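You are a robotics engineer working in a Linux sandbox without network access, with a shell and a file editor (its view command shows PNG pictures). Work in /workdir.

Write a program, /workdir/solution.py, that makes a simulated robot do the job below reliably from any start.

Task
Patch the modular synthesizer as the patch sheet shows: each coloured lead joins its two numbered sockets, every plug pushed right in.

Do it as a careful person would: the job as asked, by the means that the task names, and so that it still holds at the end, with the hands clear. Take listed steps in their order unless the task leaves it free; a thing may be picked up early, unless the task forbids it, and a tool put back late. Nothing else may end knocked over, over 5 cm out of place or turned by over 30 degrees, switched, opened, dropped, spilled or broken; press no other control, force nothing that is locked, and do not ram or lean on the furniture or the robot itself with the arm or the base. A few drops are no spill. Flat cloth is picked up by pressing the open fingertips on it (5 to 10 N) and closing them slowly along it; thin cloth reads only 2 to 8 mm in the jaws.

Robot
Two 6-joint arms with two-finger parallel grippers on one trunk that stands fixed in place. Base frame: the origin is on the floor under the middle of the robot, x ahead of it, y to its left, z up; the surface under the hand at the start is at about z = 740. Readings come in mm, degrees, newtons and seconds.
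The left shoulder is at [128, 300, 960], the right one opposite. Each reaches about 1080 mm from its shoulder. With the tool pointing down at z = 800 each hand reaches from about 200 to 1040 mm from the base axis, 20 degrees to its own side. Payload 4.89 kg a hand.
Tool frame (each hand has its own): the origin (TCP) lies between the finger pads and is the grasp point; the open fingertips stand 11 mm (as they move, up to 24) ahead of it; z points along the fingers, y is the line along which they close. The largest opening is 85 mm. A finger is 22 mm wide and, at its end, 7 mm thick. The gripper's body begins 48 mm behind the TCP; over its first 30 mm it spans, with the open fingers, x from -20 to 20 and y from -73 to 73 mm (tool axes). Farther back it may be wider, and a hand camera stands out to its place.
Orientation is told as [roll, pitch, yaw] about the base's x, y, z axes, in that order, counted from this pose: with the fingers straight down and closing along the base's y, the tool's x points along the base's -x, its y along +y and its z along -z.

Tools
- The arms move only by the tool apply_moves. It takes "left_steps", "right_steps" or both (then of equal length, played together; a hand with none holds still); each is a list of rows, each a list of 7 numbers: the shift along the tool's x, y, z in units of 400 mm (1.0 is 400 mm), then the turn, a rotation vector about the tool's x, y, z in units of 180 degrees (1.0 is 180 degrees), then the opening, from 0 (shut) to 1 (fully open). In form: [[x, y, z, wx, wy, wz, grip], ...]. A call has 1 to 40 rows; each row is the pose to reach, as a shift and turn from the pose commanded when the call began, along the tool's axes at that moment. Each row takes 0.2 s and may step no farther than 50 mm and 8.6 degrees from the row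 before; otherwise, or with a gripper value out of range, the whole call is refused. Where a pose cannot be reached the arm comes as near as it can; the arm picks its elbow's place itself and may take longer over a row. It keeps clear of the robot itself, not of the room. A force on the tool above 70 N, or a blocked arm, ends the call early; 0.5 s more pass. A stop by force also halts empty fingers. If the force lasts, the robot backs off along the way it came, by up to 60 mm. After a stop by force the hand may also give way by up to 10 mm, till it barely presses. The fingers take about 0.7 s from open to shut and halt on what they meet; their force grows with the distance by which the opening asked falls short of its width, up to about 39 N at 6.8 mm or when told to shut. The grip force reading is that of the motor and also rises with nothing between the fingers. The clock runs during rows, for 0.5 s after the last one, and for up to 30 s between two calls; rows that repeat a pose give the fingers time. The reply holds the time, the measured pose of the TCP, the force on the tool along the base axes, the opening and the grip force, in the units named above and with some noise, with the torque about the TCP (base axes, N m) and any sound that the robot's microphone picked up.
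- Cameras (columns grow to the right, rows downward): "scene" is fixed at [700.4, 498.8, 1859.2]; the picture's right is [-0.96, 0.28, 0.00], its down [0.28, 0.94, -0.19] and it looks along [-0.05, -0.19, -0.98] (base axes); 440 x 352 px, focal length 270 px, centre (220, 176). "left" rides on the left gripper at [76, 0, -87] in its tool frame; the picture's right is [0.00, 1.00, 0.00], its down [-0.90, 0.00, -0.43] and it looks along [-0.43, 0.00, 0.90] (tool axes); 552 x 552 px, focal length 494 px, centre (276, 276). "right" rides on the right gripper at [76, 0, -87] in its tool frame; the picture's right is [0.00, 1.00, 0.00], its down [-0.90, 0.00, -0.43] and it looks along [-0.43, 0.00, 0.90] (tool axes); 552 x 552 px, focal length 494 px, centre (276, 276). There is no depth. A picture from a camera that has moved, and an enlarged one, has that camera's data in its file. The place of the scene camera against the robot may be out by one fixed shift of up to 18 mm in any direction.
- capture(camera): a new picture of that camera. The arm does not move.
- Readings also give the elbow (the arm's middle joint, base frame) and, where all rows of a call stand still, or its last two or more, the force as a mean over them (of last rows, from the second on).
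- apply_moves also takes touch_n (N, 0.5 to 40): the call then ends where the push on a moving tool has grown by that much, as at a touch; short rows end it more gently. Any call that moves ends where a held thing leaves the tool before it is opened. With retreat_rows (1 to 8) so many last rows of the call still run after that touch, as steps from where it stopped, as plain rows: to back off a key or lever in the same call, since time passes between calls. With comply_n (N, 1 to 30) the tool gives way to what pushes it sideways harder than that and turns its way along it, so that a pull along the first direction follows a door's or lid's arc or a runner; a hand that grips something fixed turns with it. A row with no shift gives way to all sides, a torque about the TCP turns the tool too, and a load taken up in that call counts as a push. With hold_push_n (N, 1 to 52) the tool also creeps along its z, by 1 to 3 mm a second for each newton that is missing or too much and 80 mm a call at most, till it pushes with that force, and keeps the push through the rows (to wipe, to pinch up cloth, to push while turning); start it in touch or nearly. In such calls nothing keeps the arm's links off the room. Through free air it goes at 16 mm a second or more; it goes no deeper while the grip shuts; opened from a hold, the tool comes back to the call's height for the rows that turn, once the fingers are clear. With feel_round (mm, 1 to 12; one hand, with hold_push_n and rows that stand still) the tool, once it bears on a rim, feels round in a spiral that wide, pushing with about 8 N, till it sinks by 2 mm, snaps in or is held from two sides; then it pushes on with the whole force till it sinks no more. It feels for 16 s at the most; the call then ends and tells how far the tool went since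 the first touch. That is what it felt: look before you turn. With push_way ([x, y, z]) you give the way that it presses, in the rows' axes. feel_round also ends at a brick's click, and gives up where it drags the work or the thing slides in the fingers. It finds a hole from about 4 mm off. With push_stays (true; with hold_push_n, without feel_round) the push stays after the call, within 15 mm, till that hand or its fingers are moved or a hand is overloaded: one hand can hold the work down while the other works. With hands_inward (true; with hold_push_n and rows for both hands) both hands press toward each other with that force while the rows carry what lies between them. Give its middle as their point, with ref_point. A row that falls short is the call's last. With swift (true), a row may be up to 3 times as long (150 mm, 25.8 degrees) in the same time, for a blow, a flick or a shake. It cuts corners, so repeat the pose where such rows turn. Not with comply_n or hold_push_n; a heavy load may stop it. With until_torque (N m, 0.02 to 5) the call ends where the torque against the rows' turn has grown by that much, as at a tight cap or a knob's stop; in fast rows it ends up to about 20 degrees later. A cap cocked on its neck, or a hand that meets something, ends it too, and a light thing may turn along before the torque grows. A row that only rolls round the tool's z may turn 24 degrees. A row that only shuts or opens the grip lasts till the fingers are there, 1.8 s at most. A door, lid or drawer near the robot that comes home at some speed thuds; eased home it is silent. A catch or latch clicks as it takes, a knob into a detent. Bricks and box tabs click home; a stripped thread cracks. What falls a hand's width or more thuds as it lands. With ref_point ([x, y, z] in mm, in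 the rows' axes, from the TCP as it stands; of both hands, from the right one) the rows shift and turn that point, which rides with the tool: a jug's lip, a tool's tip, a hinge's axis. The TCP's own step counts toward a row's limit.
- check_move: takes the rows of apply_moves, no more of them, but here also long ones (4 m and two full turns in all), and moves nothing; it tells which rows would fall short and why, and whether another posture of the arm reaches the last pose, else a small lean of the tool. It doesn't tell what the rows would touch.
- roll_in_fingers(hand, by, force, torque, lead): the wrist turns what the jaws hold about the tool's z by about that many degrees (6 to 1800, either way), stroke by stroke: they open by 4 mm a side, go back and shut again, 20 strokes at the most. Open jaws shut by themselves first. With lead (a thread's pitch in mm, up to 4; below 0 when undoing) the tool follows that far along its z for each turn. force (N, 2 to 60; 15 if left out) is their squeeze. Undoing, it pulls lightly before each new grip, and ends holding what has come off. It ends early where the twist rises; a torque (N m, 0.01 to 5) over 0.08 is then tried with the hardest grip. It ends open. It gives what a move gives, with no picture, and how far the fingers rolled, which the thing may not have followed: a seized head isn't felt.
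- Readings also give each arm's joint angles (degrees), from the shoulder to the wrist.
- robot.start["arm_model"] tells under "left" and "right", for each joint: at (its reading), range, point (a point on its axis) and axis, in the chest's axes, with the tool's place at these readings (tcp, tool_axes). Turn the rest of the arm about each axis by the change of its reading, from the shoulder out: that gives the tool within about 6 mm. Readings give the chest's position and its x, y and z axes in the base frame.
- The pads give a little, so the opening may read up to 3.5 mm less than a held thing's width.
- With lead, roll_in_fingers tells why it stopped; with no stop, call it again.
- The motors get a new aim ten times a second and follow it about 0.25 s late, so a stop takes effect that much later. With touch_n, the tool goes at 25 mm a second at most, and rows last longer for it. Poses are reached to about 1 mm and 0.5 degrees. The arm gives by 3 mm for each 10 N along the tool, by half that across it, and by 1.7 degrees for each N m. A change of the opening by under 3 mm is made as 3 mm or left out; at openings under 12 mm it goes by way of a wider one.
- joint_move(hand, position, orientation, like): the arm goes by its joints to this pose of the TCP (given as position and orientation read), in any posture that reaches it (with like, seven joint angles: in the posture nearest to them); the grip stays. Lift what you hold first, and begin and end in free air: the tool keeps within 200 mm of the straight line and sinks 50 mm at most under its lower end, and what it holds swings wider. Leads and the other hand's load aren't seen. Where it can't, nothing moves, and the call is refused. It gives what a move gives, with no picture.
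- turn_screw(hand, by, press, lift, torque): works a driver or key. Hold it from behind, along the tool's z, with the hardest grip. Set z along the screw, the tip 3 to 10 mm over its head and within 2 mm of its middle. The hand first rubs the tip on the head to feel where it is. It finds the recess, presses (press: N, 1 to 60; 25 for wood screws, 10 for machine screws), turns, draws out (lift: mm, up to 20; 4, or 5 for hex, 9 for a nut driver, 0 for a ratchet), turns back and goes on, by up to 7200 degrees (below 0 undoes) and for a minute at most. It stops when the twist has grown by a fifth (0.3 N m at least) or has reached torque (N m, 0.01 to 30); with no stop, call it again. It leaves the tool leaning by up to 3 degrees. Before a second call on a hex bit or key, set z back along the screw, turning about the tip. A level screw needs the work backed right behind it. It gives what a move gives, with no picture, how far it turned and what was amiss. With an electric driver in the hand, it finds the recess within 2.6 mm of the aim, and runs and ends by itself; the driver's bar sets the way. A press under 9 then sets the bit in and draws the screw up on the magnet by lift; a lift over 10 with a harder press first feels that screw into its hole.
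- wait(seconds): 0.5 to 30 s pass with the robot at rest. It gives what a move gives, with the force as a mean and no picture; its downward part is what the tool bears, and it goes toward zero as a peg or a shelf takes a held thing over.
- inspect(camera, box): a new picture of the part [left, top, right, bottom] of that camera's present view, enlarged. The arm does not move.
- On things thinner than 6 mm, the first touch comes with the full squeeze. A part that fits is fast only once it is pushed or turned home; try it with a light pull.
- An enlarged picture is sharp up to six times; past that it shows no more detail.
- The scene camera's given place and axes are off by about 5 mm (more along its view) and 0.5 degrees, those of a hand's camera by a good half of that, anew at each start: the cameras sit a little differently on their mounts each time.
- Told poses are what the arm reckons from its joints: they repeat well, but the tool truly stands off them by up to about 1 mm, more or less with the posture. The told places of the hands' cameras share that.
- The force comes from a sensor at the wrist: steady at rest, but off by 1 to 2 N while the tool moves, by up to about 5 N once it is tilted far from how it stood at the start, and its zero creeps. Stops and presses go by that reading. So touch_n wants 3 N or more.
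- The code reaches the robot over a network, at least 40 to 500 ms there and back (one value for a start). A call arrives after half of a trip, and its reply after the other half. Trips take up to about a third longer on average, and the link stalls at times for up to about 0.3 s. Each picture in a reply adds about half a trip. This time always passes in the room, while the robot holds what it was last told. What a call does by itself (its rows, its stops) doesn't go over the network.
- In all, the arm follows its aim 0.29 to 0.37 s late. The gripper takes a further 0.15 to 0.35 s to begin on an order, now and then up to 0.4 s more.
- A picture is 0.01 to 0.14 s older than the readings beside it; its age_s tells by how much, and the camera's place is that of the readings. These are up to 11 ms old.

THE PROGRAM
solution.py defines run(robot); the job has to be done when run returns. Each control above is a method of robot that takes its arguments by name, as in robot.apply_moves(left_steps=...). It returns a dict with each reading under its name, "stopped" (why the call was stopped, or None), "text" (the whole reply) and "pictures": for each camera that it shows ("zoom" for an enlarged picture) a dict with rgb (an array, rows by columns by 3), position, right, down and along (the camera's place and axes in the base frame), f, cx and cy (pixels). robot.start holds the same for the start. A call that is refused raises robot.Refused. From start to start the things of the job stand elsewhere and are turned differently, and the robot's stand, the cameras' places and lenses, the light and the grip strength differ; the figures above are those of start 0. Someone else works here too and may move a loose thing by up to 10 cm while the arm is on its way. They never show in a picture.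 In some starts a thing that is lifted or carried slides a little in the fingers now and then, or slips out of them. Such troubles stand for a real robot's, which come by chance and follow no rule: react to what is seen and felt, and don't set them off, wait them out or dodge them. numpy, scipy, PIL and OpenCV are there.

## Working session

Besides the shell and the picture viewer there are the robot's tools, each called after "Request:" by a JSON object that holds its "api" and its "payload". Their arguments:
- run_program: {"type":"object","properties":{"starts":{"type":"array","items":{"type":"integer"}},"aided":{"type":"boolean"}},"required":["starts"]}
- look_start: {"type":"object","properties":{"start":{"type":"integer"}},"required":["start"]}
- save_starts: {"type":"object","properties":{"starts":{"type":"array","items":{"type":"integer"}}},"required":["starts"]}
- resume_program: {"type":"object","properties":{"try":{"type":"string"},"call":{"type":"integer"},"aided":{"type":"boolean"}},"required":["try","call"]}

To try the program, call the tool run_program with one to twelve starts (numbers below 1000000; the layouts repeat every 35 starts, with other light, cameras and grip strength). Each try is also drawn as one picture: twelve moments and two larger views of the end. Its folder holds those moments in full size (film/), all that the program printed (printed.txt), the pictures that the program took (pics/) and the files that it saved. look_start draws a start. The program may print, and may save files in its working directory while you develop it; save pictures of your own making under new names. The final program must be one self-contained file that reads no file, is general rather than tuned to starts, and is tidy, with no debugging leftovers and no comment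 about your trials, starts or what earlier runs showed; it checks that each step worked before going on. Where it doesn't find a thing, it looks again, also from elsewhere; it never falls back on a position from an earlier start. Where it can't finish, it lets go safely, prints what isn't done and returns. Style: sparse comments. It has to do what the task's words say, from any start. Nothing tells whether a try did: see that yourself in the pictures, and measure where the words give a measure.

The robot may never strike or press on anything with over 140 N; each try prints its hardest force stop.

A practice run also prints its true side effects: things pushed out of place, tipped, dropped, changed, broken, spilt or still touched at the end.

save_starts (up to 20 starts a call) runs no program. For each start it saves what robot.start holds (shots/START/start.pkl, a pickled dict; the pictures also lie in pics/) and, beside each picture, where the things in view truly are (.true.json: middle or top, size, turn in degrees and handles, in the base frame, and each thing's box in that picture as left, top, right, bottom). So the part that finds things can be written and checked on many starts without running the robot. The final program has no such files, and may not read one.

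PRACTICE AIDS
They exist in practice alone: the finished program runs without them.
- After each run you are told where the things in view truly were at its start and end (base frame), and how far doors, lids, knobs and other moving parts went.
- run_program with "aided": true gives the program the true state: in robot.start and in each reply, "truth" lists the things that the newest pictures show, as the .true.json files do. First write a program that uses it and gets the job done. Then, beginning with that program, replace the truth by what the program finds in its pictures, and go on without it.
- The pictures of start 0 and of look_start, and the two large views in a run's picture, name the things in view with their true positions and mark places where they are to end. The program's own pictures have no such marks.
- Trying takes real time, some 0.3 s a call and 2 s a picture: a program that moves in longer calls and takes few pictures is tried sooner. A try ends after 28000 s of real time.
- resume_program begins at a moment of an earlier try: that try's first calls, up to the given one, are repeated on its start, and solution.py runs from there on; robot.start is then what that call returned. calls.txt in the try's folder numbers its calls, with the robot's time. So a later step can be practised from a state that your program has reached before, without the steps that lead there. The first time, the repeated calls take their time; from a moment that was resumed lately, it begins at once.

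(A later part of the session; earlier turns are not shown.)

Request:
{"api": "run_program", "payload": {"starts": [73,74,75,76,77,78,79,80], "aided": true}}

```text
start 73: the program ran to its end; ended at 1298 s after 593 calls; force stops 0; side effects: none; picture: runs/018_start73/film.png
truly, at the start (base frame, mm): blue synthesizer lead middle [461.0, 245.0, 749.0]; blue synthesizer plug middle [568.0, 168.0, 753.0], turned -135.0 degrees; blue synthesizer plug middle [539.0, 139.0, 753.0], turned -135.0 degrees; red synthesizer lead middle [905.0, 679.0, 749.0]; red synthesizer plug middle [1005.0, 592.0, 753.0], turned -140.0 degrees; red synthesizer plug middle [974.0, 566.0, 753.0], turned -140.0 degrees; purple synthesizer lead middle [403.0, 187.0, 749.0]; purple synthesizer plug middle [510.0, 110.0, 753.0], turned -135.0 degrees; purple synthesizer plug middle [482.0, 81.0, 753.0], turned -135.0 degrees; green synthesizer lead middle [842.0, 625.0, 749.0]; green synthesizer plug middle [942.0, 539.0, 753.0], turned -140.0 degrees; green synthesizer plug middle [911.0, 513.0, 753.0], turned -140.0 degrees; white synthesizer lead middle [346.0, 128.0, 749.0]; white synthesizer plug middle [453.0, 51.0, 753.0], turned -135.0 degrees; white synthesizer plug middle [424.0, 22.0, 753.0], turned -135.0 degrees; yellow synthesizer lead middle [780.0, 572.0, 749.0]
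truly, at the end (base frame, mm): blue synthesizer lead middle [630.0, 282.0, 765.0]; blue synthesizer plug middle [759.0, 233.0, 788.0], turned -135.0 degrees; blue synthesizer plug middle [678.0, 152.0, 788.0], turned -135.0 degrees; red synthesizer lead middle [785.0, 420.0, 769.0]; red synthesizer plug middle [947.0, 421.0, 788.0], turned -135.0 degrees; red synthesizer plug middle [786.0, 260.0, 788.0], turned -135.0 degrees; purple synthesizer lead middle [593.0, 236.0, 766.0]; purple synthesizer plug middle [652.0, 125.0, 788.0], turned -135.0 degrees; purple synthesizer plug middle [705.0, 179.0, 788.0], turned -135.0 degrees; green synthesizer lead middle [731.0, 367.0, 768.0]; green synthesizer plug middle [893.0, 367.0, 788.0], turned -135.0 degrees; green synthesizer plug middle [732.0, 206.0, 788.0], turned -135.0 degrees; white synthesizer lead middle [525.0, 179.0, 767.0]; white synthesizer plug middle [625.0, 98.0, 788.0], turned -135.0 degrees; white synthesizer plug middle [598.0, 72.0, 788.0], turned -135.0 degrees; yellow synthesizer lead middle [748.0, 401.0, 763.0]
All plugs are home.

start 74: the program ran to its end; ended at 1184 s after 696 calls; force stops 0; side effects: none; picture: runs/018_start74/film.png
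truly, at the start (base frame, mm): blue synthesizer lead middle [471.0, 248.0, 749.0]; blue synthesizer plug middle [575.0, 167.0, 753.0], turned -137.0 degrees; blue synthesizer plug middle [545.0, 139.0, 753.0], turned -137.0 degrees; red synthesizer lead middle [899.0, 659.0, 749.0]; red synthesizer plug middle [1006.0, 581.0, 753.0], turned -135.0 degrees; red synthesizer plug middle [977.0, 552.0, 753.0], turned -135.0 degrees; purple synthesizer lead middle [411.0, 192.0, 749.0]; purple synthesizer plug middle [515.0, 111.0, 753.0], turned -137.0 degrees; purple synthesizer plug middle [485.0, 83.0, 753.0], turned -137.0 degrees; green synthesizer lead middle [841.0, 601.0, 749.0]; green synthesizer plug middle [948.0, 523.0, 753.0], turned -135.0 degrees; green synthesizer plug middle [919.0, 495.0, 753.0], turned -135.0 degrees; white synthesizer lead middle [351.0, 136.0, 749.0]; white synthesizer plug middle [455.0, 55.0, 753.0], turned -137.0 degrees; white synthesizer plug middle [425.0, 27.0, 753.0], turned -137.0 degrees; yellow synthesizer lead middle [783.0, 543.0, 749.0]
truly, at the end (base frame, mm): blue synthesizer lead middle [637.0, 273.0, 766.0]; blue synthesizer plug middle [678.0, 152.0, 788.0], turned -135.0 degrees; blue synthesizer plug middle [759.0, 233.0, 788.0], turned -135.0 degrees; red synthesizer lead middle [785.0, 420.0, 769.0]; red synthesizer plug middle [947.0, 421.0, 788.0], turned -135.0 degrees; red synthesizer plug middle [786.0, 260.0, 788.0], turned -135.0 degrees; purple synthesizer lead middle [590.0, 243.0, 765.0]; purple synthesizer plug middle [705.0, 179.0, 788.0], turned -135.0 degrees; purple synthesizer plug middle [652.0, 125.0, 788.0], turned -135.0 degrees; green synthesizer lead middle [731.0, 366.0, 767.0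]; green synthesizer plug middle [893.0, 367.0, 788.0], turned -135.0 degrees; green synthesizer plug middle [732.0, 206.0, 788.0], turned -135.0 degrees; white synthesizer lead middle [524.0, 179.0, 768.0]; white synthesizer plug middle [625.0, 98.0, 788.0], turned -135.0 degrees; white synthesizer plug middle [598.0, 71.0, 788.0], turned -135.0 degrees; yellow synthesizer lead middle [749.0, 401.0, 763.0]
All plugs are home.

start 75: the program ran to its end; ended at 1392 s after 725 calls; force stops 0; side effects: none; picture: runs/018_start75/film.png
truly, at the start (base frame, mm): blue synthesizer lead middle [513.0, 208.0, 749.0]; blue synthesizer plug middle [611.0, 120.0, 753.0], turned -141.0 degrees; blue synthesizer plug middle [580.0, 94.0, 753.0], turned -141.0 degrees; red synthesizer lead middle [923.0, 633.0, 749.0]; red synthesizer plug middle [1028.0, 553.0, 753.0], turned -136.0 degrees; red synthesizer plug middle [999.0, 525.0, 753.0], turned -136.0 degrees; purple synthesizer lead middle [449.0, 156.0, 749.0]; purple synthesizer plug middle [548.0, 68.0, 753.0], turned -141.0 degrees; purple synthesizer plug middle [516.0, 42.0, 753.0], turned -141.0 degrees; green synthesizer lead middle [864.0, 576.0, 749.0]; green synthesizer plug middle [969.0, 496.0, 753.0], turned -136.0 degrees; green synthesizer plug middle [940.0, 468.0, 753.0], turned -136.0 degrees; white synthesizer lead middle [386.0, 104.0, 749.0]; white synthesizer plug middle [484.0, 16.0, 753.0], turned -141.0 degrees; white synthesizer plug middle [453.0, -10.0, 753.0], turned -141.0 degrees; yellow synthesizer lead middle [805.0, 519.0, 749.0]
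truly, at the end (base frame, mm): blue synthesizer lead middle [666.0, 248.0, 766.0]; blue synthesizer plug middle [794.0, 197.0, 788.0], turned -135.0 degrees; blue synthesizer plug middle [714.0, 117.0, 788.0], turned -135.0 degrees; red synthesizer lead middle [824.0, 374.0, 776.0]; red synthesizer plug middle [982.0, 385.0, 788.0], turned 45.0 degrees; red synthesizer plug middle [821.0, 224.0, 788.0], turned 45.0 degrees; purple synthesizer lead middle [625.0, 208.0, 765.0]; purple synthesizer plug middle [741.0, 143.0, 788.0], turned -135.0 degrees; purple synthesizer plug middle [687.0, 90.0, 788.0], turned -135.0 degrees; green synthesizer lead middle [783.0, 319.0, 774.0]; green synthesizer plug middle [929.0, 331.0, 788.0], turned 45.0 degrees; green synthesizer plug middle [768.0, 170.0, 788.0], turned 45.0 degrees; white synthesizer lead middle [560.0, 143.0, 768.0]; white synthesizer plug middle [660.0, 63.0, 788.0], turned -135.0 degrees; white synthesizer plug middle [633.0, 36.0, 788.0], turned -135.0 degrees; yellow synthesizer lead middle [794.0, 338.0, 780.0]
All plugs are home.

start 76: the program ran to its end; ended at 1183 s after 684 calls; force stops 0; side effects: none; picture: runs/018_start76/film.png
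truly, at the start (base frame, mm): blue synthesizer lead middle [460.0, 233.0, 749.0]; blue synthesizer plug middle [570.0, 160.0, 753.0], turned -133.0 degrees; blue synthesizer plug middle [542.0, 130.0, 753.0], turned -133.0 degrees; red synthesizer lead middle [897.0, 667.0, 749.0]; red synthesizer plug middle [1005.0, 592.0, 753.0], turned -134.0 degrees; red synthesizer plug middle [977.0, 562.0, 753.0], turned -134.0 degrees; purple synthesizer lead middle [404.0, 173.0, 749.0]; purple synthesizer plug middle [514.0, 100.0, 753.0], turned -133.0 degrees; purple synthesizer plug middle [487.0, 70.0, 753.0], turned -133.0 degrees; green synthesizer lead middle [840.0, 608.0, 749.0]; green synthesizer plug middle [948.0, 532.0, 753.0], turned -134.0 degrees; green synthesizer plug middle [920.0, 503.0, 753.0], turned -134.0 degrees; white synthesizer lead middle [349.0, 113.0, 749.0]; white synthesizer plug middle [459.0, 39.0, 753.0], turned -133.0 degrees; white synthesizer plug middle [431.0, 9.0, 753.0], turned -133.0 degrees; yellow synthesizer lead middle [783.0, 549.0, 749.0]
truly, at the end (base frame, mm): blue synthesizer lead middle [637.0, 274.0, 766.0]; red synthesizer lead middle [785.0, 420.0, 768.0]; red synthesizer plug middle [947.0, 420.0, 788.0], turned -135.0 degrees; purple synthesizer lead middle [593.0, 236.0, 766.0]; green synthesizer lead middle [731.0, 366.0, 767.0]; green synthesizer plug middle [893.0, 367.0, 788.0], turned -135.0 degrees; white synthesizer lead middle [524.0, 178.0, 768.0]; yellow synthesizer lead middle [748.0, 400.0, 762.0]; yellow synthesizer plug middle [867.0, 340.0, 788.0], turned -135.0 degrees; yellow synthesizer plug middle [813.0, 286.0, 788.0], turned -135.0 degrees; left lead tray middle [870.0, 580.0,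 746.0], turned -134.0 degrees; coiled lead middle [799.0, -276.0, 1130.0], turned -45.0 degrees; modular synthesizer middle [831.0, 187.0, 806.0], turned -135.0 degrees
All plugs are home.

start 77: the program ran to its end; ended at 1395 s after 709 calls; force stops 1, the hardest at 70 N; side effects: none; picture: runs/018_start77/film.png
truly, at the start (base frame, mm): blue synthesizer lead middle [513.0, 283.0, 749.0]; blue synthesizer plug middle [621.0, 206.0, 753.0], turned -135.0 degrees; blue synthesizer plug middle [592.0, 177.0, 753.0], turned -135.0 degrees; red synthesizer lead middle [926.0, 701.0, 749.0]; red synthesizer plug middle [1035.0, 627.0, 753.0], turned -133.0 degrees; red synthesizer plug middle [1007.0, 597.0, 753.0], turned -133.0 degrees; purple synthesizer lead middle [456.0, 225.0, 749.0]; purple synthesizer plug middle [563.0, 148.0, 753.0], turned -135.0 degrees; purple synthesizer plug middle [534.0, 119.0, 753.0], turned -135.0 degrees; green synthesizer lead middle [870.0, 642.0, 749.0]; green synthesizer plug middle [979.0, 567.0, 753.0], turned -133.0 degrees; green synthesizer plug middle [951.0, 537.0, 753.0], turned -133.0 degrees; white synthesizer lead middle [398.0, 166.0, 749.0]; white synthesizer plug middle [505.0, 89.0, 753.0], turned -135.0 degrees; white synthesizer plug middle [477.0, 60.0, 753.0], turned -135.0 degrees; yellow synthesizer lead middle [813.0, 582.0, 749.0]
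truly, at the end (base frame, mm): blue synthesizer lead middle [665.0, 317.0, 765.0]; blue synthesizer plug middle [794.0, 268.0, 788.0], turned -135.0 degrees; blue synthesizer plug middle [713.0, 188.0, 788.0], turned -135.0 degrees; red synthesizer lead middle [820.0, 455.0, 768.0]; red synthesizer plug middle [983.0, 456.0, 788.0], turned -135.0 degrees; purple synthesizer lead middle [626.0, 280.0, 765.0]; purple synthesizer plug middle [741.0, 214.0, 788.0], turned -135.0 degrees; purple synthesizer plug middle [687.0, 161.0, 788.0], turned -135.0 degrees; green synthesizer lead middle [766.0, 401.0, 768.0]; green synthesizer plug middle [929.0, 402.0, 788.0], turned -135.0 degrees; green synthesizer plug middle [768.0, 241.0, 788.0], turned -135.0 degrees; white synthesizer lead middle [560.0, 215.0, 768.0]; white synthesizer plug middle [660.0, 134.0, 788.0], turned -135.0 degrees; white synthesizer plug middle [633.0, 107.0, 788.0], turned -135.0 degrees; yellow synthesizer lead middle [784.0, 436.0, 763.0]; yellow synthesizer plug middle [902.0, 375.0, 788.0], turned -135.0 degrees
All plugs are home.

start 78: the program ran to its end; ended at 1514 s after 720 calls; force stops 1, the hardest at 70 N; side effects: none; picture: runs/018_start78/film.png
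truly, at the start (base frame, mm): blue synthesizer lead middle [467.0, 249.0, 749.0]; blue synthesizer plug middle [577.0, 175.0, 753.0], turned -133.0 degrees; blue synthesizer plug middle [549.0, 145.0, 753.0], turned -133.0 degrees; red synthesizer lead middle [899.0, 659.0, 749.0]; red synthesizer plug middle [1006.0, 581.0, 753.0], turned -135.0 degrees; red synthesizer plug middle [977.0, 552.0, 753.0], turned -135.0 degrees; purple synthesizer lead middle [411.0, 189.0, 749.0]; purple synthesizer plug middle [520.0, 115.0, 753.0], turned -133.0 degrees; purple synthesizer plug middle [493.0, 85.0, 753.0], turned -133.0 degrees; green synthesizer lead middle [841.0, 601.0, 749.0]; green synthesizer plug middle [948.0, 523.0, 753.0], turned -135.0 degrees; green synthesizer plug middle [919.0, 495.0, 753.0], turned -135.0 degrees; white synthesizer lead middle [355.0, 130.0, 749.0]; white synthesizer plug middle [464.0, 55.0, 753.0], turned -133.0 degrees; white synthesizer plug middle [436.0, 25.0, 753.0], turned -133.0 degrees; yellow synthesizer lead middle [783.0, 543.0, 749.0]
truly, at the end (base frame, mm): blue synthesizer lead middle [645.0, 276.0, 765.0]; blue synthesizer plug middle [772.0, 221.0, 788.0], turned -138.0 degrees; blue synthesizer plug middle [687.0, 145.0, 788.0], turned -138.0 degrees; red synthesizer lead middle [807.0, 407.0, 768.0]; red synthesizer plug middle [969.0, 400.0, 788.0], turned -138.0 degrees; red synthesizer plug middle [800.0, 247.0, 788.0], turned -138.0 degrees; purple synthesizer lead middle [601.0, 239.0, 765.0]; purple synthesizer plug middle [716.0, 170.0, 788.0], turned -138.0 degrees; purple synthesizer plug middle [659.0, 119.0, 788.0], turned -138.0 degrees; green synthesizer lead middle [751.0, 355.0, 764.0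]; green synthesizer plug middle [913.0, 349.0, 788.0], turned -138.0 degrees; green synthesizer plug middle [744.0, 196.0, 788.0], turned -138.0 degrees; white synthesizer lead middle [532.0, 178.0, 767.0]; white synthesizer plug middle [631.0, 94.0, 788.0], turned -138.0 degrees; white synthesizer plug middle [603.0, 68.0, 788.0], turned -138.0 degrees; yellow synthesizer lead middle [789.0, 265.0, 798.0]
All plugs are home.

start 79: the program ran to its end; ended at 1423 s after 758 calls; force stops 0; side effects: none; picture: runs/018_start79/film.png
truly, at the start (base frame, mm): blue synthesizer lead middle [514.0, 198.0, 749.0]; blue synthesizer plug middle [619.0, 117.0, 753.0], turned -137.0 degrees; blue synthesizer plug middle [589.0, 89.0, 753.0], turned -137.0 degrees; red synthesizer lead middle [924.0, 648.0, 749.0]; red synthesizer plug middle [1034.0, 573.0, 753.0], turned -133.0 degrees; red synthesizer plug middle [1006.0, 544.0, 753.0], turned -133.0 degrees; purple synthesizer lead middle [455.0, 142.0, 749.0]; purple synthesizer plug middle [559.0, 61.0, 753.0], turned -137.0 degrees; purple synthesizer plug middle [529.0, 33.0, 753.0], turned -137.0 degrees; green synthesizer lead middle [868.0, 588.0, 749.0]; green synthesizer plug middle [978.0, 513.0, 753.0], turned -133.0 degrees; green synthesizer plug middle [950.0, 484.0, 753.0], turned -133.0 degrees; white synthesizer lead middle [395.0, 86.0, 749.0]; white synthesizer plug middle [499.0, 5.0, 753.0], turned -137.0 degrees; white synthesizer plug middle [470.0, -23.0, 753.0], turned -137.0 degrees; yellow synthesizer lead middle [812.0, 528.0, 749.0]
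truly, at the end (base frame, mm): blue synthesizer lead middle [665.0, 247.0, 765.0]; blue synthesizer plug middle [794.0, 197.0, 788.0], turned -135.0 degrees; blue synthesizer plug middle [714.0, 117.0, 788.0], turned -135.0 degrees; red synthesizer lead middle [820.0, 384.0, 768.0]; red synthesizer plug middle [982.0, 385.0, 788.0], turned -135.0 degrees; red synthesizer plug middle [821.0, 224.0, 788.0], turned -135.0 degrees; purple synthesizer lead middle [628.0, 201.0, 766.0]; purple synthesizer plug middle [687.0, 90.0, 788.0], turned -135.0 degrees; purple synthesizer plug middle [741.0, 143.0, 788.0], turned -135.0 degrees; green synthesizer lead middle [766.0, 331.0, 768.0]; green synthesizer plug middle [929.0, 331.0, 788.0], turned -135.0 degrees; green synthesizer plug middle [768.0, 170.0, 788.0], turned -135.0 degrees; white synthesizer lead middle [560.0, 144.0, 768.0]; white synthesizer plug middle [660.0, 63.0, 788.0], turned -135.0 degrees; white synthesizer plug middle [633.0, 36.0, 788.0], turned -135.0 degrees; yellow synthesizer lead middle [784.0, 366.0, 763.0]
All plugs are home.

start 80: the program ran to its end; ended at 1279 s after 697 calls; force stops 0; side effects: none; picture: runs/018_start80/film.png
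truly, at the start (base frame, mm): blue synthesizer lead middle [472.0, 297.0, 749.0]; blue synthesizer plug middle [577.0, 218.0, 753.0], turned -136.0 degrees; blue synthesizer plug middle [548.0, 189.0, 753.0], turned -136.0 degrees; red synthesizer lead middle [899.0, 730.0, 749.0]; red synthesizer plug middle [1006.0, 652.0, 753.0], turned -135.0 degrees; red synthesizer plug middle [977.0, 623.0, 753.0], turned -135.0 degrees; purple synthesizer lead middle [413.0, 240.0, 749.0]; purple synthesizer plug middle [518.0, 160.0, 753.0], turned -136.0 degrees; purple synthesizer plug middle [489.0, 132.0, 753.0], turned -136.0 degrees; green synthesizer lead middle [841.0, 672.0, 749.0]; green synthesizer plug middle [948.0, 594.0, 753.0], turned -135.0 degrees; green synthesizer plug middle [919.0, 565.0, 753.0], turned -135.0 degrees; white synthesizer lead middle [354.0, 183.0, 749.0]; white synthesizer plug middle [459.0, 103.0, 753.0], turned -136.0 degrees; white synthesizer plug middle [430.0, 75.0, 753.0], turned -136.0 degrees; yellow synthesizer lead middle [783.0, 614.0, 749.0]
truly, at the end (base frame, mm): blue synthesizer lead middle [664.0, 406.0, 754.0]; blue synthesizer plug middle [742.0, 331.0, 748.0], turned -156.0 degrees; blue synthesizer plug middle [759.0, 303.0, 788.0], turned -135.0 degrees; red synthesizer lead middle [785.0, 491.0, 769.0]; red synthesizer plug middle [947.0, 491.0, 788.0], turned -135.0 degrees; red synthesizer plug middle [786.0, 330.0, 788.0], turned -135.0 degrees; purple synthesizer lead middle [590.0, 314.0, 765.0]; purple synthesizer plug middle [705.0, 250.0, 788.0], turned -135.0 degrees; purple synthesizer plug middle [652.0, 196.0, 788.0], turned -135.0 degrees; green synthesizer lead middle [731.0, 435.0, 765.0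]; green synthesizer plug middle [893.0, 438.0, 788.0], turned -135.0 degrees; green synthesizer plug middle [732.0, 276.0, 788.0], turned -135.0 degrees; white synthesizer lead middle [524.0, 250.0, 768.0]; white synthesizer plug middle [625.0, 169.0, 788.0], turned -135.0 degrees; white synthesizer plug middle [598.0, 142.0, 788.0], turned -135.0 degrees; yellow synthesizer lead middle [748.0, 471.0, 762.0]
Not done: these plugs are not home: blue 11
```

```bash
cd /workdir; for s in 73 74 75 76 77 78 79 80; do echo "== $s"; grep -E "SLIP|setback|passed its limit|\] ==" runs/018_start$s/trace.txt | cut -c1-170 | awk '{printf "%s | ", $0} END {print ""}' | sed 's/SLIP at/SLIP/g; s/setback slipped//g' | cut -c1-2200; done
```

```text
== 73
[23] == yellow 6 0 | [31] SLIP [-207.2 -121.4  -15. ] | [41] SLIP [-56.7 -95.   93.6] | [43]  | [48] == yellow 6 1 | [90] == yellow 4 1 | [105] SLIP [-133.4  -96.5   69.2] | [107]  | [112] == yellow 4 2 | [151] == green 9 0 | [193] == green 3 0 | [232] == red 7 0 | [274] == red 1 0 | [313] == blue 8 0 | [354] == blue 11 0 | [392] == purple 10 0 | [410] SLIP [ 95.4 -64.1  19.5] | [412]  | [417] == purple 12 1 | [462] == purple 10 1 | [501] == white 13 0 | [542] == white 14 0 | 
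== 74
[25] == yellow 6 0 | [35] SLIP [-148.1  -98.    68.6] | [37]  | [41] == yellow 6 1 | [51] SLIP [-97.  -92.9  78.1] | [53]  | [57] == yellow 6 2 | [98] == yellow 4 2 | [108] SLIP [-206.5  -93.4   64.1] | [110]  | [114] == yellow 4 3 | [122] SLIP [-200.6  -86.2   -9.5] | [134] SLIP [-133.8  -63.6   25.9] | [136]  | [141] == yellow 4 4 | [156] SLIP [-133.9  -99.1   61.4] | [158]  | [163] == yellow 4 5 | [202] == green 9 0 | [244] == green 3 0 | [282] == red 7 0 | [326] == red 1 0 | [364] == blue 8 0 | [382] SLIP [ 19.3 -62.3  19.7] | [384]  | [389] == blue 11 1 | [434] == blue 8 1 | [473] == purple 10 0 | [484] SLIP [ 212.6 -106.4   69.9] | [486]  | [490] == purple 10 1 | [500] SLIP [213.8 -97.2  49.9] | [502]  | [506] == purple 10 2 | [548] == purple 12 2 | [586] == white 13 0 | [629] == white 14 0 | [639] SLIP [262.3 -96.   89.9] | [641]  | [645] == white 14 1 | 
== 75
[25] == yellow 6 0 | [42] SLIP [-56.9 -94.5  21.1] | [44]  | [49] == yellow 6 1 | [90] == yellow 4 1 | [128] == green 9 0 | [137] SLIP [-275.2 -113.6   -2.8] | [139]  | [144] == green 9 1 | [159] SLIP [ 57.6 -96.1  88.9] | [161]  | [166] == green 3 2 | [210] == green 9 2 | [249] == red 7 0 | [258] SLIP [-357.  -113.5   -3.5] | [260]  | [265] == red 7 1 | [275] SLIP [-398.8 -114.9   53.8] | [277]  | [281] == red 7 2 | [291] SLIP [-132.9 -101.2   85.5] | [293]  | [297] == red 7 3 | [307] SLIP [-55.5 -90.5  69.6] | [309]  | [313] == red 1 4 | [356] == red 7 4 | [395] == blue 8 0 | [404] SLIP [ 201.  -100.3    0.3] | [406]  | [410] == blue 8 1 | [418] SLIP [ 241.8 -104.    -1.3] | [420]  | [424] == blue 8 2 | [465] == blue 11 2 | [475] SLIP [227.1 -98.2  55.8] | [477]  | [481] == blue 11 3 | [520] == purple 10 0 | [563] == purple 12 0 | [601] == white 13 0 | [643] == white 14 0 | [653] SLIP [ 387.  -111.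    54.2] | [655]  | [659] == white 14 1 | 
== 76
[25] == yellow 6 0 | [66] == yellow 4 0 | [74] SLIP [-236.5  -92.6   12.3] | [76]  | [80] == yellow 4 1 | [90] SLIP [-133.5  -93.9   94.6] | [92]  | [96] == yellow 4 2 | [134] == green 9 0 | [178] == green 3 0 | [193] SLIP [-171.3  -96.2   72.7] | [195]  | [200] == green 3 1 | [210] SLIP [-156.9  -93.5   70. ] | [212]  | [216] == green 3 2 | [255] == red 7 0 | [296] == red 1 0 | [311] SLIP [-247.3  -96.9   23.6] | [313]  | [318] == red 1 1 | [326] SLIP [-239.6  -97.    -9.5] | [360] == blue 8 0 | [378] SLIP [ 18.9 -58.9  20.6] | [380]  | [385] == blue 11 1 | [430] == blue 8 1 | [469] == purple 10 0 | [485] SLIP [ 95.3 -95.8  65.8] | [487]  | [492] == purple 12 1 | [500] SLIP [ 92.2 -78.1   4.6] | [502]  | [506] == purple 12 2 | [551] == purple 10 2 | [589] == white 13 0 | [632] == white 14 0 | 
== 77
[25] == yellow 6 0 | [67] == yellow 4 0 | [75] SLIP [-232.3  -96.7   13.7] | [77]  | [81] == yellow 4 1 | [120] == green 9 0 | [131] SLIP [-281.6 -103.7   29.9] | [133]  | [137] == green 9 1 | [150]    r 318.50 [684.6   6.1 882.2] [45. -0.  0.] F [-0.9  2.4  2.4] gap 7.60 stopped in row 8 (right hand): the force on the tool passed its limit at 70 N (the reading | [178] == green 3 1 | [195] SLIP [-172.1  -61.9   19.7] | [197]  | [202] == green 3 2 | [243] == red 7 0 | [285] == red 1 0 | [324] == blue 8 0 | [335] SLIP [ 184.6 -104.6   30.2] | [337]  | [341] == blue 8 1 | [351] SLIP [100.  -97.9  76. ] | [353]  | [357] == blue 8 2 | [399] == blue 11 2 | [437] == purple 10 0 | [446] SLIP [ 267.1 -104.6    5.2] | [448]  | [452] == purple 10 1 | [460] SLIP [ 308.1 -103.1    7.1] | [462]  | [466] == purple 10 2 | [481] SLIP [ 94.8 -96.5  56.3] | [483]  | [488] == purple 10 3 | [529] == purple 12 3 | [544] SLIP [171.7 -95.5  72.7] |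 [546]  | [551] == purple 12 4 | [592] == white 13 0 | [610] SLIP [208.8 -63.5  19.6] | [612]  | [617] == white 13 1 | [658] == white 14 1 | 
== 78
[25] == yellow 6 0 | [35] SLIP [-198.   -96.4   33.2] | [37]  | [41] == yellow 6 1 | [81] == yellow 4 1 | [119] == green 9 0 | [137] SLIP [ 57.3 -93.5  21.7] | [139]  | [144] == green 3 1 | [152] SLIP [ 53.9 -84.1  -4.3] | [154]  | [158] == green 3 2 | [175] SLIP [-170.2  -69.3   21.2] | [177]  | [182] == green 9 3 | [280] == green 3 3 | [295] SLIP [-170.6  -95.8   64.7] | [297]  | [302] == green 3 4 | [341] == red 7 0 | [352] SLIP [-205.9 -110.4   74. ] | [354]  | [358] == red 7 1 | [400] == red 1 1 | [408] SLIP [-267.2 -136.5   -7.8] | [443] == blue 8 0 | [485] == blue 11 0 | [523] == purple 10 0 | [537]    r 1146.00 [647.1 -34.6 882.1] [43.  -0.  -0.1] F [-3.2  3.3  4. ] gap 5.60 stopped in row 8 (right hand): the force on the tool passed its limit at 70 N (the rea | [565] == purple 12 0 | [604] == white 13 0 | [645] == white 14 0 | 
== 79
[25] == yellow 6 0 | [35] SLIP [-211.3 -114.8   40.1] | [37]  | [41] == yellow 6 1 | [56] SLIP [-56.7 -96.2  41.2] | [58]  | [63] == yellow 6 2 | [104] == yellow 4 2 | [114] SLIP [-242.2 -106.6   46.5] | [116]  | [120] == yellow 4 3 | [158] == green 9 0 | [167] SLIP [-293.2 -117.     5. ] | [169]  | [173] == green 9 1 | [181] SLIP [-334.2 -118.6   22.1] | [183]  | [187] == green 9 2 | [228] == green 3 2 | [267] == red 7 0 | [278] SLIP [-375.3 -120.    29. ] | [280]  | [284] == red 7 1 | [301] SLIP [-18.7 -61.8  20.2] | [303]  | [308] == red 1 2 | [317] setback the plug sits badly in the fingers | [324] == red 1 3 | [339] SLIP [-246.4  -95.9   83.5] | [341]  | [346] == red 7 4 | [388] == red 1 4 | [427] == blue 8 0 | [438] SLIP [ 67.7 -93.5  85.3] | [440]  | [444] == blue 8 1 | [485] == blue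 11 1 | [524] == purple 10 0 | [542] SLIP [ 95.9 -62.7  20.6] | [544]  | [549] == purple 12 1 | [594] == purple 10 1 | [633] == white 13 0 | [644] SLIP [363.2 -97.3  48.2] | [646]  | [650] == white 13 1 | [691] == white 14 1 | [701] SLIP [384.9 -92.5  41.9] | [703]  | [707] == white 14 2 | 
== 80
[25] == yellow 6 0 | [66] == yellow 4 0 | [105] == green 9 0 | [148] == green 3 0 | [187] == red 7 0 | [230] == red 1 0 | [268] == blue 8 0 | [286] SLIP [ 19.7 -74.5  20.4] | [288]  | [293] == blue 11 1 | [301] SLIP [  9.8 -71.7   2. ] | [303]  | [307] == blue 11 2 | [323] setback the plug sits badly in the fingers | [330] == blue 8 3 | [340] SLIP [ 128.8 -170.1   33.6] | [342]  | [346] == blue 8 4 | [361] SLIP [ 19.2 -95.6  35.9] | [363]  | [368] == blue 8 5 | [378] SLIP [ 19.2 -85.3  52.1] | [380]  | [384] == blue 8 6 | [401] SLIP [ 18.9 -69.4  20.1] | [403]  | [408] == blue 8 7 | [450] == blue 11 7 | [454] setback the plug does not show from close by | [455] == purple 10 0 | [496] == purple 12 0 | [534] == white 13 0 | [576] == white 14 0 | [627] == blue 11 0 | [627] setback the plug lies where the fingers cannot get at it | [630] == blue 11 1 | [630] setback the plug lies where the fingers cannot get at it | [635] == blue 11 2 | [635] setback the plug lies where the fingers cannot get at it | [662] == blue 11 0 | [662] setback the plug lies where the fingers cannot get at it | [665] == blue 11 1 | [665] setback the plug lies where the fingers cannot get at it | [670] == blue 11 2 | [670] setback the plug lies where the fingers cannot get at it | 
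```

View /workdir/runs/018_start78/film.png

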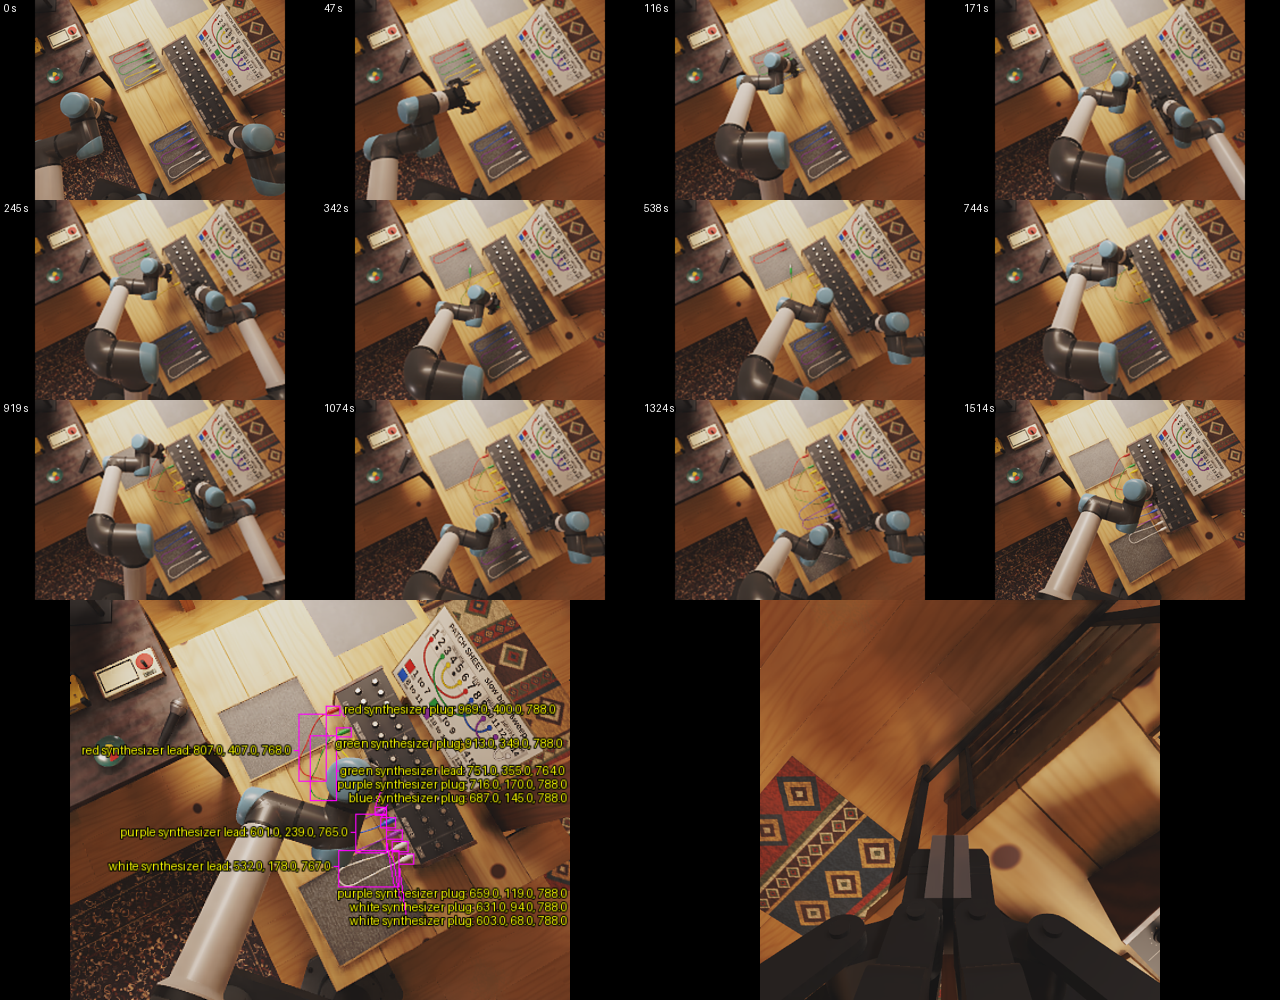

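```bash
cd /workdir; cat tr.py | head -30; python3 tr.py runs/018_start78 182 282 | cut -c1-200 | head -150
```

```text
import sys,re,glob
# compact trace: python3 tr.py run [from_call to_call] 
d=glob.glob('runs/'+sys.argv[1])[0]; a=int(sys.argv[2]) if len(sys.argv)>2 else 0; b=int(sys.argv[3]) if len(sys.argv)>3 else 10**6
full=len(sys.argv)>4
for l in open(d+'/trace.txt'):
    m=re.match(r'\[(\d+)\] (.*)',l)
    if not m: print(l.rstrip()); continue
    c=int(m[1]); t=m[2]
    if not a<=c<=b: continue
    if not full and (t.startswith('pic') or (t.startswith('   ') and 'stopped' not in t and 'snap' not in t and 'thud' not in t)): continue
    t=re.sub(r'array\(|np\.float64\(','',t); t=re.sub(r'\s+',' ',t).replace('., ',',').replace('.]),',']')
    print(c,t[:230])Traceback (most recent call last):
  File "/workdir/tr.py", line 3, in <module>
    d=glob.glob('runs/'+sys.argv[1])[0]; a=int(sys.argv[2]) if len(sys.argv)>2 else 0; b=int(sys.argv[3]) if len(sys.argv)>3 else 10**6
      ~~~~~~~~~~~~~~~~~~~~~~~~~~~~~~^^^
IndexError: list index out of range
```

```bash
cd /workdir; python3 tr.py runs/018_start77 146 153 full | cut -c1-330; python3 tr.py runs/018_start78 533 540 full | cut -c1-330; sed -n '148,152p' runs/018_start77/calls.txt | cut -c1-600
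```

```text
148 311.1 s capture
149 316.3 s apply_moves
150 318.5 s apply_moves
151 321.5 s apply_moves
152 324.3 s apply_movesTraceback (most recent call last):
  File "/workdir/tr.py", line 3, in <module>
    d=glob.glob('runs/'+sys.argv[1])[0]; a=int(sys.argv[2]) if len(sys.argv)>2 else 0; b=int(sys.argv[3]) if len(sys.argv)>3 else 10**6
      ~~~~~~~~~~~~~~~~~~~~~~~~~~~~~~^^^
IndexError: list index out of range
Traceback (most recent call last):
  File "/workdir/tr.py", line 3, in <module>
    d=glob.glob('runs/'+sys.argv[1])[0]; a=int(sys.argv[2]) if len(sys.argv)>2 else 0; b=int(sys.argv[3]) if len(sys.argv)>3 else 10**6
      ~~~~~~~~~~~~~~~~~~~~~~~~~~~~~~^^^
IndexError: list index out of range
```

```bash
cd /workdir; python3 tr.py 018_start78 182 282 | cut -c1-200 | head -150
```

```text
182 plugs green [([-142,-66] 5, 0.76), ([-232,-112] 25, 0.71)]
182 == green 9 3
182 grasp (0, 25, 0)
184 plugs green [([-141,-67] 5, 0.83)]
184 grasp (0, 25, 0)
186 lying [-141.4 -62.6 -40.6] -40.14 -0.25 0.78
186 grasp (0, 30, 6)
188 short 0.10
191 held [ 1.8 -0. 23.3] [-38.8 -0. 46.9] -> [ 3.6 -0.3 21.6] [-36.2 -2.4 46.5] 0.47
193 held [ 3.6 -0.3 21.6] [-36.2 -2.4 46.5] -> [ 1.9 0.1 24.4] [-39.9 1.2 46. ] 0.63
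193 track [ 9.4 -1.9 1.1] 0.78
193 brace 282.00 100 0
195  r 447.30 [646.9 -37.1 881.7] [46.3 -0.1 -0.3] F [-0.9 0.2 1.4] gap 0.00 stopped in row 9 (right hand): the force on the tool changed by as much as was asked; the commanded pose now lies on the ro
196 braced [0.2 0.4 1.9] [-12.1 -5.6 50.1]
198 held [ 1.9 0.1 24.4] [-39.9 1.2 46. ] -> [ 1.3 0.1 24.7] [-41.1 0.6 44.8] 0.61
198 hole [-0.2 0. -0.1]
199 tip -4.6 push 0.0 side 0.0 0.0 T 0.00 0.00
200 tip -1.9 push 0.1 side -1.6 0.0 T -0.05 -0.10
201 tip 0.6 push 1.0 side -1.6 -0.1 T 0.06 -0.10
202 tip 2.3 push 4.3 side -0.5 -0.2 T -0.02 -0.04
203 tip 2.4 push 11.2 side 0.2 -1.6 T 0.22 -0.00
204 tip 3.9 push 14.0 side 0.7 -2.8 T 0.12 0.01
205 tip 4.6 push 19.7 side 1.1 -3.6 T 0.23 0.09
206 tip 4.7 push 14.8 side 0.6 -1.8 T 0.02 0.11
207 tip 4.8 push 14.7 side 0.7 -1.6 T -0.01 0.13
208 tip 4.8 push 10.7 side 0.4 -1.4 T -0.05 0.12
209 tip 5.1 push 17.2 side 0.0 -1.8 T 0.14 0.11
210 miss
214 held [ 1.3 0.1 24.7] [-41.1 0.6 44.8] -> [ 4.4 0.2 23.3] [-41.5 1.2 33.5] 0.64
215 tip -5.1 push 0.0 side 0.0 0.0 T 0.00 0.00
216 tip -2.5 push 0.3 side -0.3 0.4 T -0.00 -0.00
217 tip 0.3 push 1.1 side -1.2 -0.1 T 0.12 -0.03
218 tip 3.8 push 0.5 side -0.2 1.1 T -0.13 0.05
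219 tip 6.3 push 0.5 side -1.2 1.2 T -0.09 -0.03
220 tip 8.9 push -0.0 side -1.3 -0.2 T -0.14 -0.04
221 tip 10.7 push 3.1 side -1.0 -0.4 T 0.01 -0.04
222 tip 12.4 push 8.0 side 0.2 1.0 T 0.02 -0.06
223 tip 15.4 push 6.1 side 0.2 -0.9 T -0.01 -0.06
224 tip 17.7 push 6.6 side 0.8 0.9 T -0.01 -0.11
225 tip 19.0 push 10.6 side -0.4 0.9 T -0.13 -0.11
226 tip 19.6 push 15.2 side -1.4 0.6 T 0.04 -0.09
227 tip 20.5 push 20.9 side 1.1 1.1 T 0.04 -0.07
228 tip 23.7 push 18.4 side -0.0 0.8 T -0.08 -0.07
229 tip 26.0 push 20.9 side 0.3 2.4 T 0.06 -0.08
230 tip 27.5 push 21.8 side 0.5 2.3 T 0.06 -0.06
231 tip 28.1 push 26.6 side -0.1 0.2 T 0.09 -0.08
232 tip 28.6 push 32.1 side 1.5 1.1 T 0.01 -0.06
236 track [-0.1 0.8 0.1] 0.93
236 seated 2.27 0.83 False
239 tip 27.7 push 0.0 side 0.0 0.0 T 0.00 0.00
240 tip 27.7 push 7.1 side 1.0 1.2 T 0.00 0.06
241 tip 27.8 push 14.3 side 1.7 1.6 T -0.01 0.10
242 tip 27.8 push 23.1 side 1.0 2.7 T -0.06 0.09
243  l 534.30 [695. 228.5 804.5] [-43.5 6.5 -0.1] F [-18.1 18.6 1.9] gap 8.70 snap
243 tip 28.6 push 26.7 side 0.4 1.9 T -0.00 0.09
244 tip 28.6 push 29.6 side 0.5 2.8 T -0.00 0.09
245 tip 29.1 push 35.2 side 0.8 1.3 T -0.01 0.12
249 track [-0.3 -0.1 -0. ] 0.93
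249 seated 2.24 0.83 True
252 tip 27.8 push 0.0 side 0.0 0.0 T 0.00 0.00
253 tip 27.8 push 8.7 side 1.4 1.5 T -0.01 0.04
254 tip 27.8 push 13.7 side -0.6 -0.3 T 0.10 -0.11
255 tip 27.8 push 22.5 side 2.1 3.4 T -0.03 0.04
256 tip 29.1 push 27.5 side 0.0 1.2 T 0.11 -0.10
257 tip 29.2 push 32.9 side -0.9 1.3 T 0.02 -0.18
258 tip 29.4 push 39.2 side 1.4 2.5 T 0.01 0.01
259 tip 37.5 push 24.3 side -11.8 -0.1 T 0.13 -0.69
263 track [-5.1 8.5 -2.3] 0.94
263 seated 2.14 0.84 False
266 tip 27.9 push 0.0 side 0.0 0.0 T 0.00 0.00
267 tip 27.8 push 9.2 side 0.6 1.5 T -0.08 0.01
268 tip 27.9 push 18.6 side 0.3 2.4 T -0.06 -0.01
269 tip 28.1 push 25.4 side 1.6 2.3 T -0.05 0.03
270 tip 28.6 push 28.8 side 1.2 2.0 T -0.02 -0.02
271 tip 30.1 push 31.6 side 1.9 1.8 T -0.03 0.07
272 tip 33.7 push 29.1 side -4.0 -0.6 T 0.23 -0.20
276 track [-2. 3.6 -0.8] 0.93
276 seated 2.03 0.83 False
280 plugs green [([-214,-134] 68, 0.7)]
280 == green 3 3
280 grasp (0, 25, 0)
282 plugs green [([-214,-134] 68, 0.85)]
282 grasp (0, 25, 0)
```

```bash
cd /workdir; grep -E "^\[(14[6-9]|15[0-2])\]" runs/018_start77/trace.txt | cut -c1-400;  grep -E "^\[(53[3-9])\]" runs/018_start78/trace.txt | cut -c1-400
```

```text
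[146] pic held1
[146] held [ 1.  -0.  22.8] [-41.7  -0.   42.5] -> [ 2.3 -0.1 23.9] [-40.4  -0.3  43.6] 0.78
[147]    l 310.80 [706.4 303.  885.4] [-44.8  24.8   0.1] F [0.4 0.3 0.1] gap 14.90  
[148] pic check
[148] held [ 2.3 -0.1 23.9] [-40.4  -0.3  43.6] -> [ 2.1  0.5 24.4] [-40.7   0.6  43.9] 0.83
[148] track [0.3 0.2 0.1] 0.83
[148] brace 282.00 100 0
[149]    r 316.30 [685.1   6.1 909.6] [45.  -0.1 -0.1] F [0.1 0.3 0.2] gap 0.00  
[150]    r 318.50 [684.6   6.1 882.2] [45. -0.  0.] F [-0.9  2.4  2.4] gap 7.60 stopped in row 8 (right hand): the force on the tool passed its limit at 70 N (the readings are from after the stop); the commanded pose is now the me 
[151]    r 321.50 [686.5   3.9 881.3] [45.   0.1 -0.9] F [-7.3 -7.  48.5] gap 0.80  
[151] braced [ 1.1 -1.7  1.1] [-7.3 -7.  48.5]
[152]    l 324.30 [705.4 302.3 811.8] [-44.9  24.8   0.2] F [0.2 0.5 0.8] gap 14.90  
[533] pic held1
[533] held [ 1.8  0.  21.9] [-40.9   0.   41.7] -> [ 2.   0.1 21.5] [-40.6   0.4  41.2] 0.74
[534]    l 1138.20 [651.7 234.4 883.1] [-47.1  24.8   0. ] F [ 0.7  0.9 -0.7] gap 14.90  
[535] pic check
[535] held [ 2.   0.1 21.5] [-40.6   0.4  41.2] -> [ 1.3  0.1 22.7] [-41.4   0.4  42.2] 0.81
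[535] track [-0.2 -0.1 -0. ] 0.79
[535] brace 282.00 100 0
[536]    r 1143.70 [647.6 -35.3 908.4] [43.  -0.1 -0.1] F [ 0.6  1.4 -0.9] gap 0.00  
[537]    r 1146.00 [647.1 -34.6 882.1] [43.  -0.  -0.1] F [-3.2  3.3  4. ] gap 5.60 stopped in row 8 (right hand): the force on the tool passed its limit at 70 N (the readings are from after the stop); the commanded pose is now the me 
[538]    r 1149.10 [648.4 -36.4 881.6] [43.  -0.  -1.1] F [-7.6 -8.3 51. ] gap 0.30  
[538] braced [ 0.2 -1.   2. ] [-7.6 -8.3 51. ]
[539]    l 1152.10 [652.2 234.2 808.7] [-47.1  24.8   0. ] F [ 1.4  1.  -0.7] gap 14.90  
```

```bash
cd /workdir; cat montage.py; ls runs/018_start78/pics | sed -n '1,400p' | grep png | tr '\n' ' ' | cut -c1-2500; echo; python3 tr.py 018_start78 155 193 | cut -c1-200; python3 tr.py 018_start78 680 730 | cut -c1-200
```

```text
import sys, numpy as np
from PIL import Image, ImageDraw
def montage(files, cols, out, scale=1.0, labels=None):
    ims=[Image.open(f).convert('RGB') if isinstance(f,str) else Image.fromarray(f) for f in files]
    w=int(max(i.width for i in ims)*scale); h=int(max(i.height for i in ims)*scale)
    rows=(len(ims)+cols-1)//cols
    M=Image.new('RGB',(w*cols,h*rows))
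    for k,i in enumerate(ims):
        i=i.resize((int(i.width*scale),int(i.height*scale)),Image.LANCZOS)
        if labels: ImageDraw.Draw(i).text((3,3),str(labels[k]),fill=(0,255,255))
        M.paste(i,((k%cols)*w,(k//cols)*h))
    M.save(out)
if __name__=='__main__':
    import os
    montage(sys.argv[4:],int(sys.argv[2]),sys.argv[1],float(sys.argv[3]),[os.path.basename(f) for f in sys.argv[4:]])
000_left.png 000_right.png 000_scene.png 004_left.png 006_left.png 009_left.png 011_left.png 014_left.png 016_left.png 019_left.png 021_left.png 024_left.png 027_left.png 029_left.png 032_left.png 035_left.png 037_left.png 044_left.png 053_left.png 056_left.png 058_left.png 065_left.png 067_left.png 074_left.png 097_left.png 102_left.png 105_left.png 107_left.png 113_left.png 115_left.png 121_left.png 145_left.png 150_left.png 152_left.png 158_left.png 160_left.png 166_left.png 175_left.png 177_left.png 179_left.png 190_left.png 193_left.png 195_left.png 200_left.png 202_left.png 208_left.png 217_left.png 219_left.png 221_left.png 227_left.png 229_left.png 234_left.png 248_left.png 251_left.png 275_left.png 289_left.png 304_left.png 317_left.png 322_left.png 324_left.png 326_left.png 331_left.png 333_left.png 345_left.png 347_left.png 349_left.png 355_left.png 357_left.png 362_left.png 385_left.png 390_left.png 392_left.png 397_left.png 404_left.png 406_left.png 408_left.png 414_left.png 416_left.png 421_left.png 444_left.png 448_left.png 450_left.png 452_left.png 461_left.png 463_left.png 468_left.png 492_left.png 496_left.png 498_left.png 504_left.png 506_left.png 511_left.png 533_left.png 537_left.png 539_left.png 541_left.png 546_left.png 548_left.png 554_left.png 575_left.png 579_left.png 581_left.png 587_left.png 589_left.png 594_left.png 615_left.png 620_left.png 622_left.png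 624_left.png 629_left.png 631_left.png 636_left.png 659_left.png 663_left.png 665_left.png 670_left.png 672_left.png 677_left.png 698_left.png 702_left.png 704_left.png 706_left.png 711_left.png 713_left.png 719_left.png 741_left.png 745_left.png 747_left.png 749_left.png 751_left.png 753_left.png 756_left.png 776_left.png 

158 plugs green [([ 59,-81] -38, 0.74)]
158 == green 3 2
158 grasp (0, 25, 0)
160 plugs green [([ 57,-81] -39, 0.87)]
160 grasp (0, 25, 0)
162 lying [ 59.5 -77.8 -40.3] -84.04 -0.54 0.76
162 grasp (0, 25, 0)
164 short 0.09
167 held [ 0.5 0. 21.5] [-41.9 0. 41.8] -> [-0.3 -0. 22.8] [-43. -0.2 42.5] 0.78
169 held [-0.3 -0. 22.8] [-43. -0.2 42.5] -> [-0.7 0.2 23.5] [-43.5 -0.1 42.9] 0.81
169 track [-0.5 0.4 -0. ] 0.82
169 brace -21.00 22 30
171  r 390.20 [807.3 236.7 861.6] [45. 30.5 0. ] F [ 1.5 -0.6 1.6] gap 0.00 stopped in row 9 (right hand): the force on the tool changed by as much as was asked; the commanded pose now lies on the row
172 braced [-0.3 -1.3 0.1] [-8.5 -7.6 49.3]
174 held [-0.7 0.2 23.5] [-43.5 -0.1 42.9] -> [-0. -0.1 22.9] [-42.8 -0.3 42.4] 0.78
174 hole [ 0.4 0. -0.1]
175 SLIP at [-170.2 -69.3 21.2]
177 setback slipped
182 plugs green [([-142,-66] 5, 0.76), ([-232,-112] 25, 0.71)]
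182 == green 9 3
182 grasp (0, 25, 0)
184 plugs green [([-141,-67] 5, 0.83)]
184 grasp (0, 25, 0)
186 lying [-141.4 -62.6 -40.6] -40.14 -0.25 0.78
186 grasp (0, 30, 6)
188 short 0.10
191 held [ 1.8 -0. 23.3] [-38.8 -0. 46.9] -> [ 3.6 -0.3 21.6] [-36.2 -2.4 46.5] 0.47
193 held [ 3.6 -0.3 21.6] [-36.2 -2.4 46.5] -> [ 1.9 0.1 24.4] [-39.9 1.2 46. ] 0.63
193 track [ 9.4 -1.9 1.1] 0.78
193 brace 282.00 100 0
683 track [ 0.2 -0.7 -0.2] 0.90
683 seated 0.19 0.76 True
687 track [-0.2 0.6 -0.1] 0.91
687 final 12 0.19 0.73
687 final 13 0.58 0.70
687 final 14 0.46 0.81
689 track [ 0.3 -0.5 0.2] 0.89
689 final 9 3.48 0.74
689 final 10 -0.11 0.74
689 final 11 0.19 0.82
691 track [-0.2 0.7 -0.1] 0.84
691 final 8 -0.01 0.84
691 final 6 -0.05 0.64
691 final 7 0.09 0.80
693 track [ 0.1 -0.1 0.1] 0.93
693 final 3 -0.26 0.75
693 final 4 -0.09 0.81
695 track [-0.2 0.1 -0. ] 0.91
695 final 1 -0.30 0.83
698 track [ 0.2 -0.7 0.1] 0.86
698 seated 3.62 0.80 False
698 brace 282.00 100 0
700  r 1471.70 [649.1 -36. 882.3] [43.2 0. -0.5] F [-0.8 1.5 0.3] gap 0.00 stopped in row 10 (right hand): the force on the tool changed by as much as was asked; the commanded pose now lies on the row
701 braced [ 1.3 -1.5 2.4] [-10. -7.5 50.5]
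704 tip 26.4 push 0.0 side 0.0 0.0 T 0.00 0.00
705 tip 26.4 push 9.2 side -0.1 1.5 T 0.01 0.01
706 tip 26.6 push 15.1 side 0.1 1.0 T 0.02 0.02
707 tip 29.0 push 15.0 side 0.5 -1.0 T 0.10 0.03
708 tip 29.6 push 21.5 side 1.4 2.2 T -0.01 0.08
709 tip 29.8 push 28.8 side 1.7 1.8 T 0.00 0.09
710 tip 29.8 push 34.4 side 0.4 2.2 T 0.01 0.05
711 tip 29.8 push 42.9 side 2.4 3.7 T -0.03 0.16
712 tip 31.3 push 43.2 side -0.3 2.0 T 0.00 0.04
713 tip 34.6 push 42.3 side -5.2 0.3 T 0.27 -0.21
717 track [-2.2 3.8 -0.9] 0.87
717 seated -0.46 0.78 False
720 cpu 132.82
```

```bash
cd /workdir; P=runs/018_start78/pics; python3 montage.py view/m.png 3 1.0 $P/208_left.png $P/217_left.png $P/227_left.png $P/251_left.png $P/289_left.png $P/776_left.png
```

```text
(no output)
```

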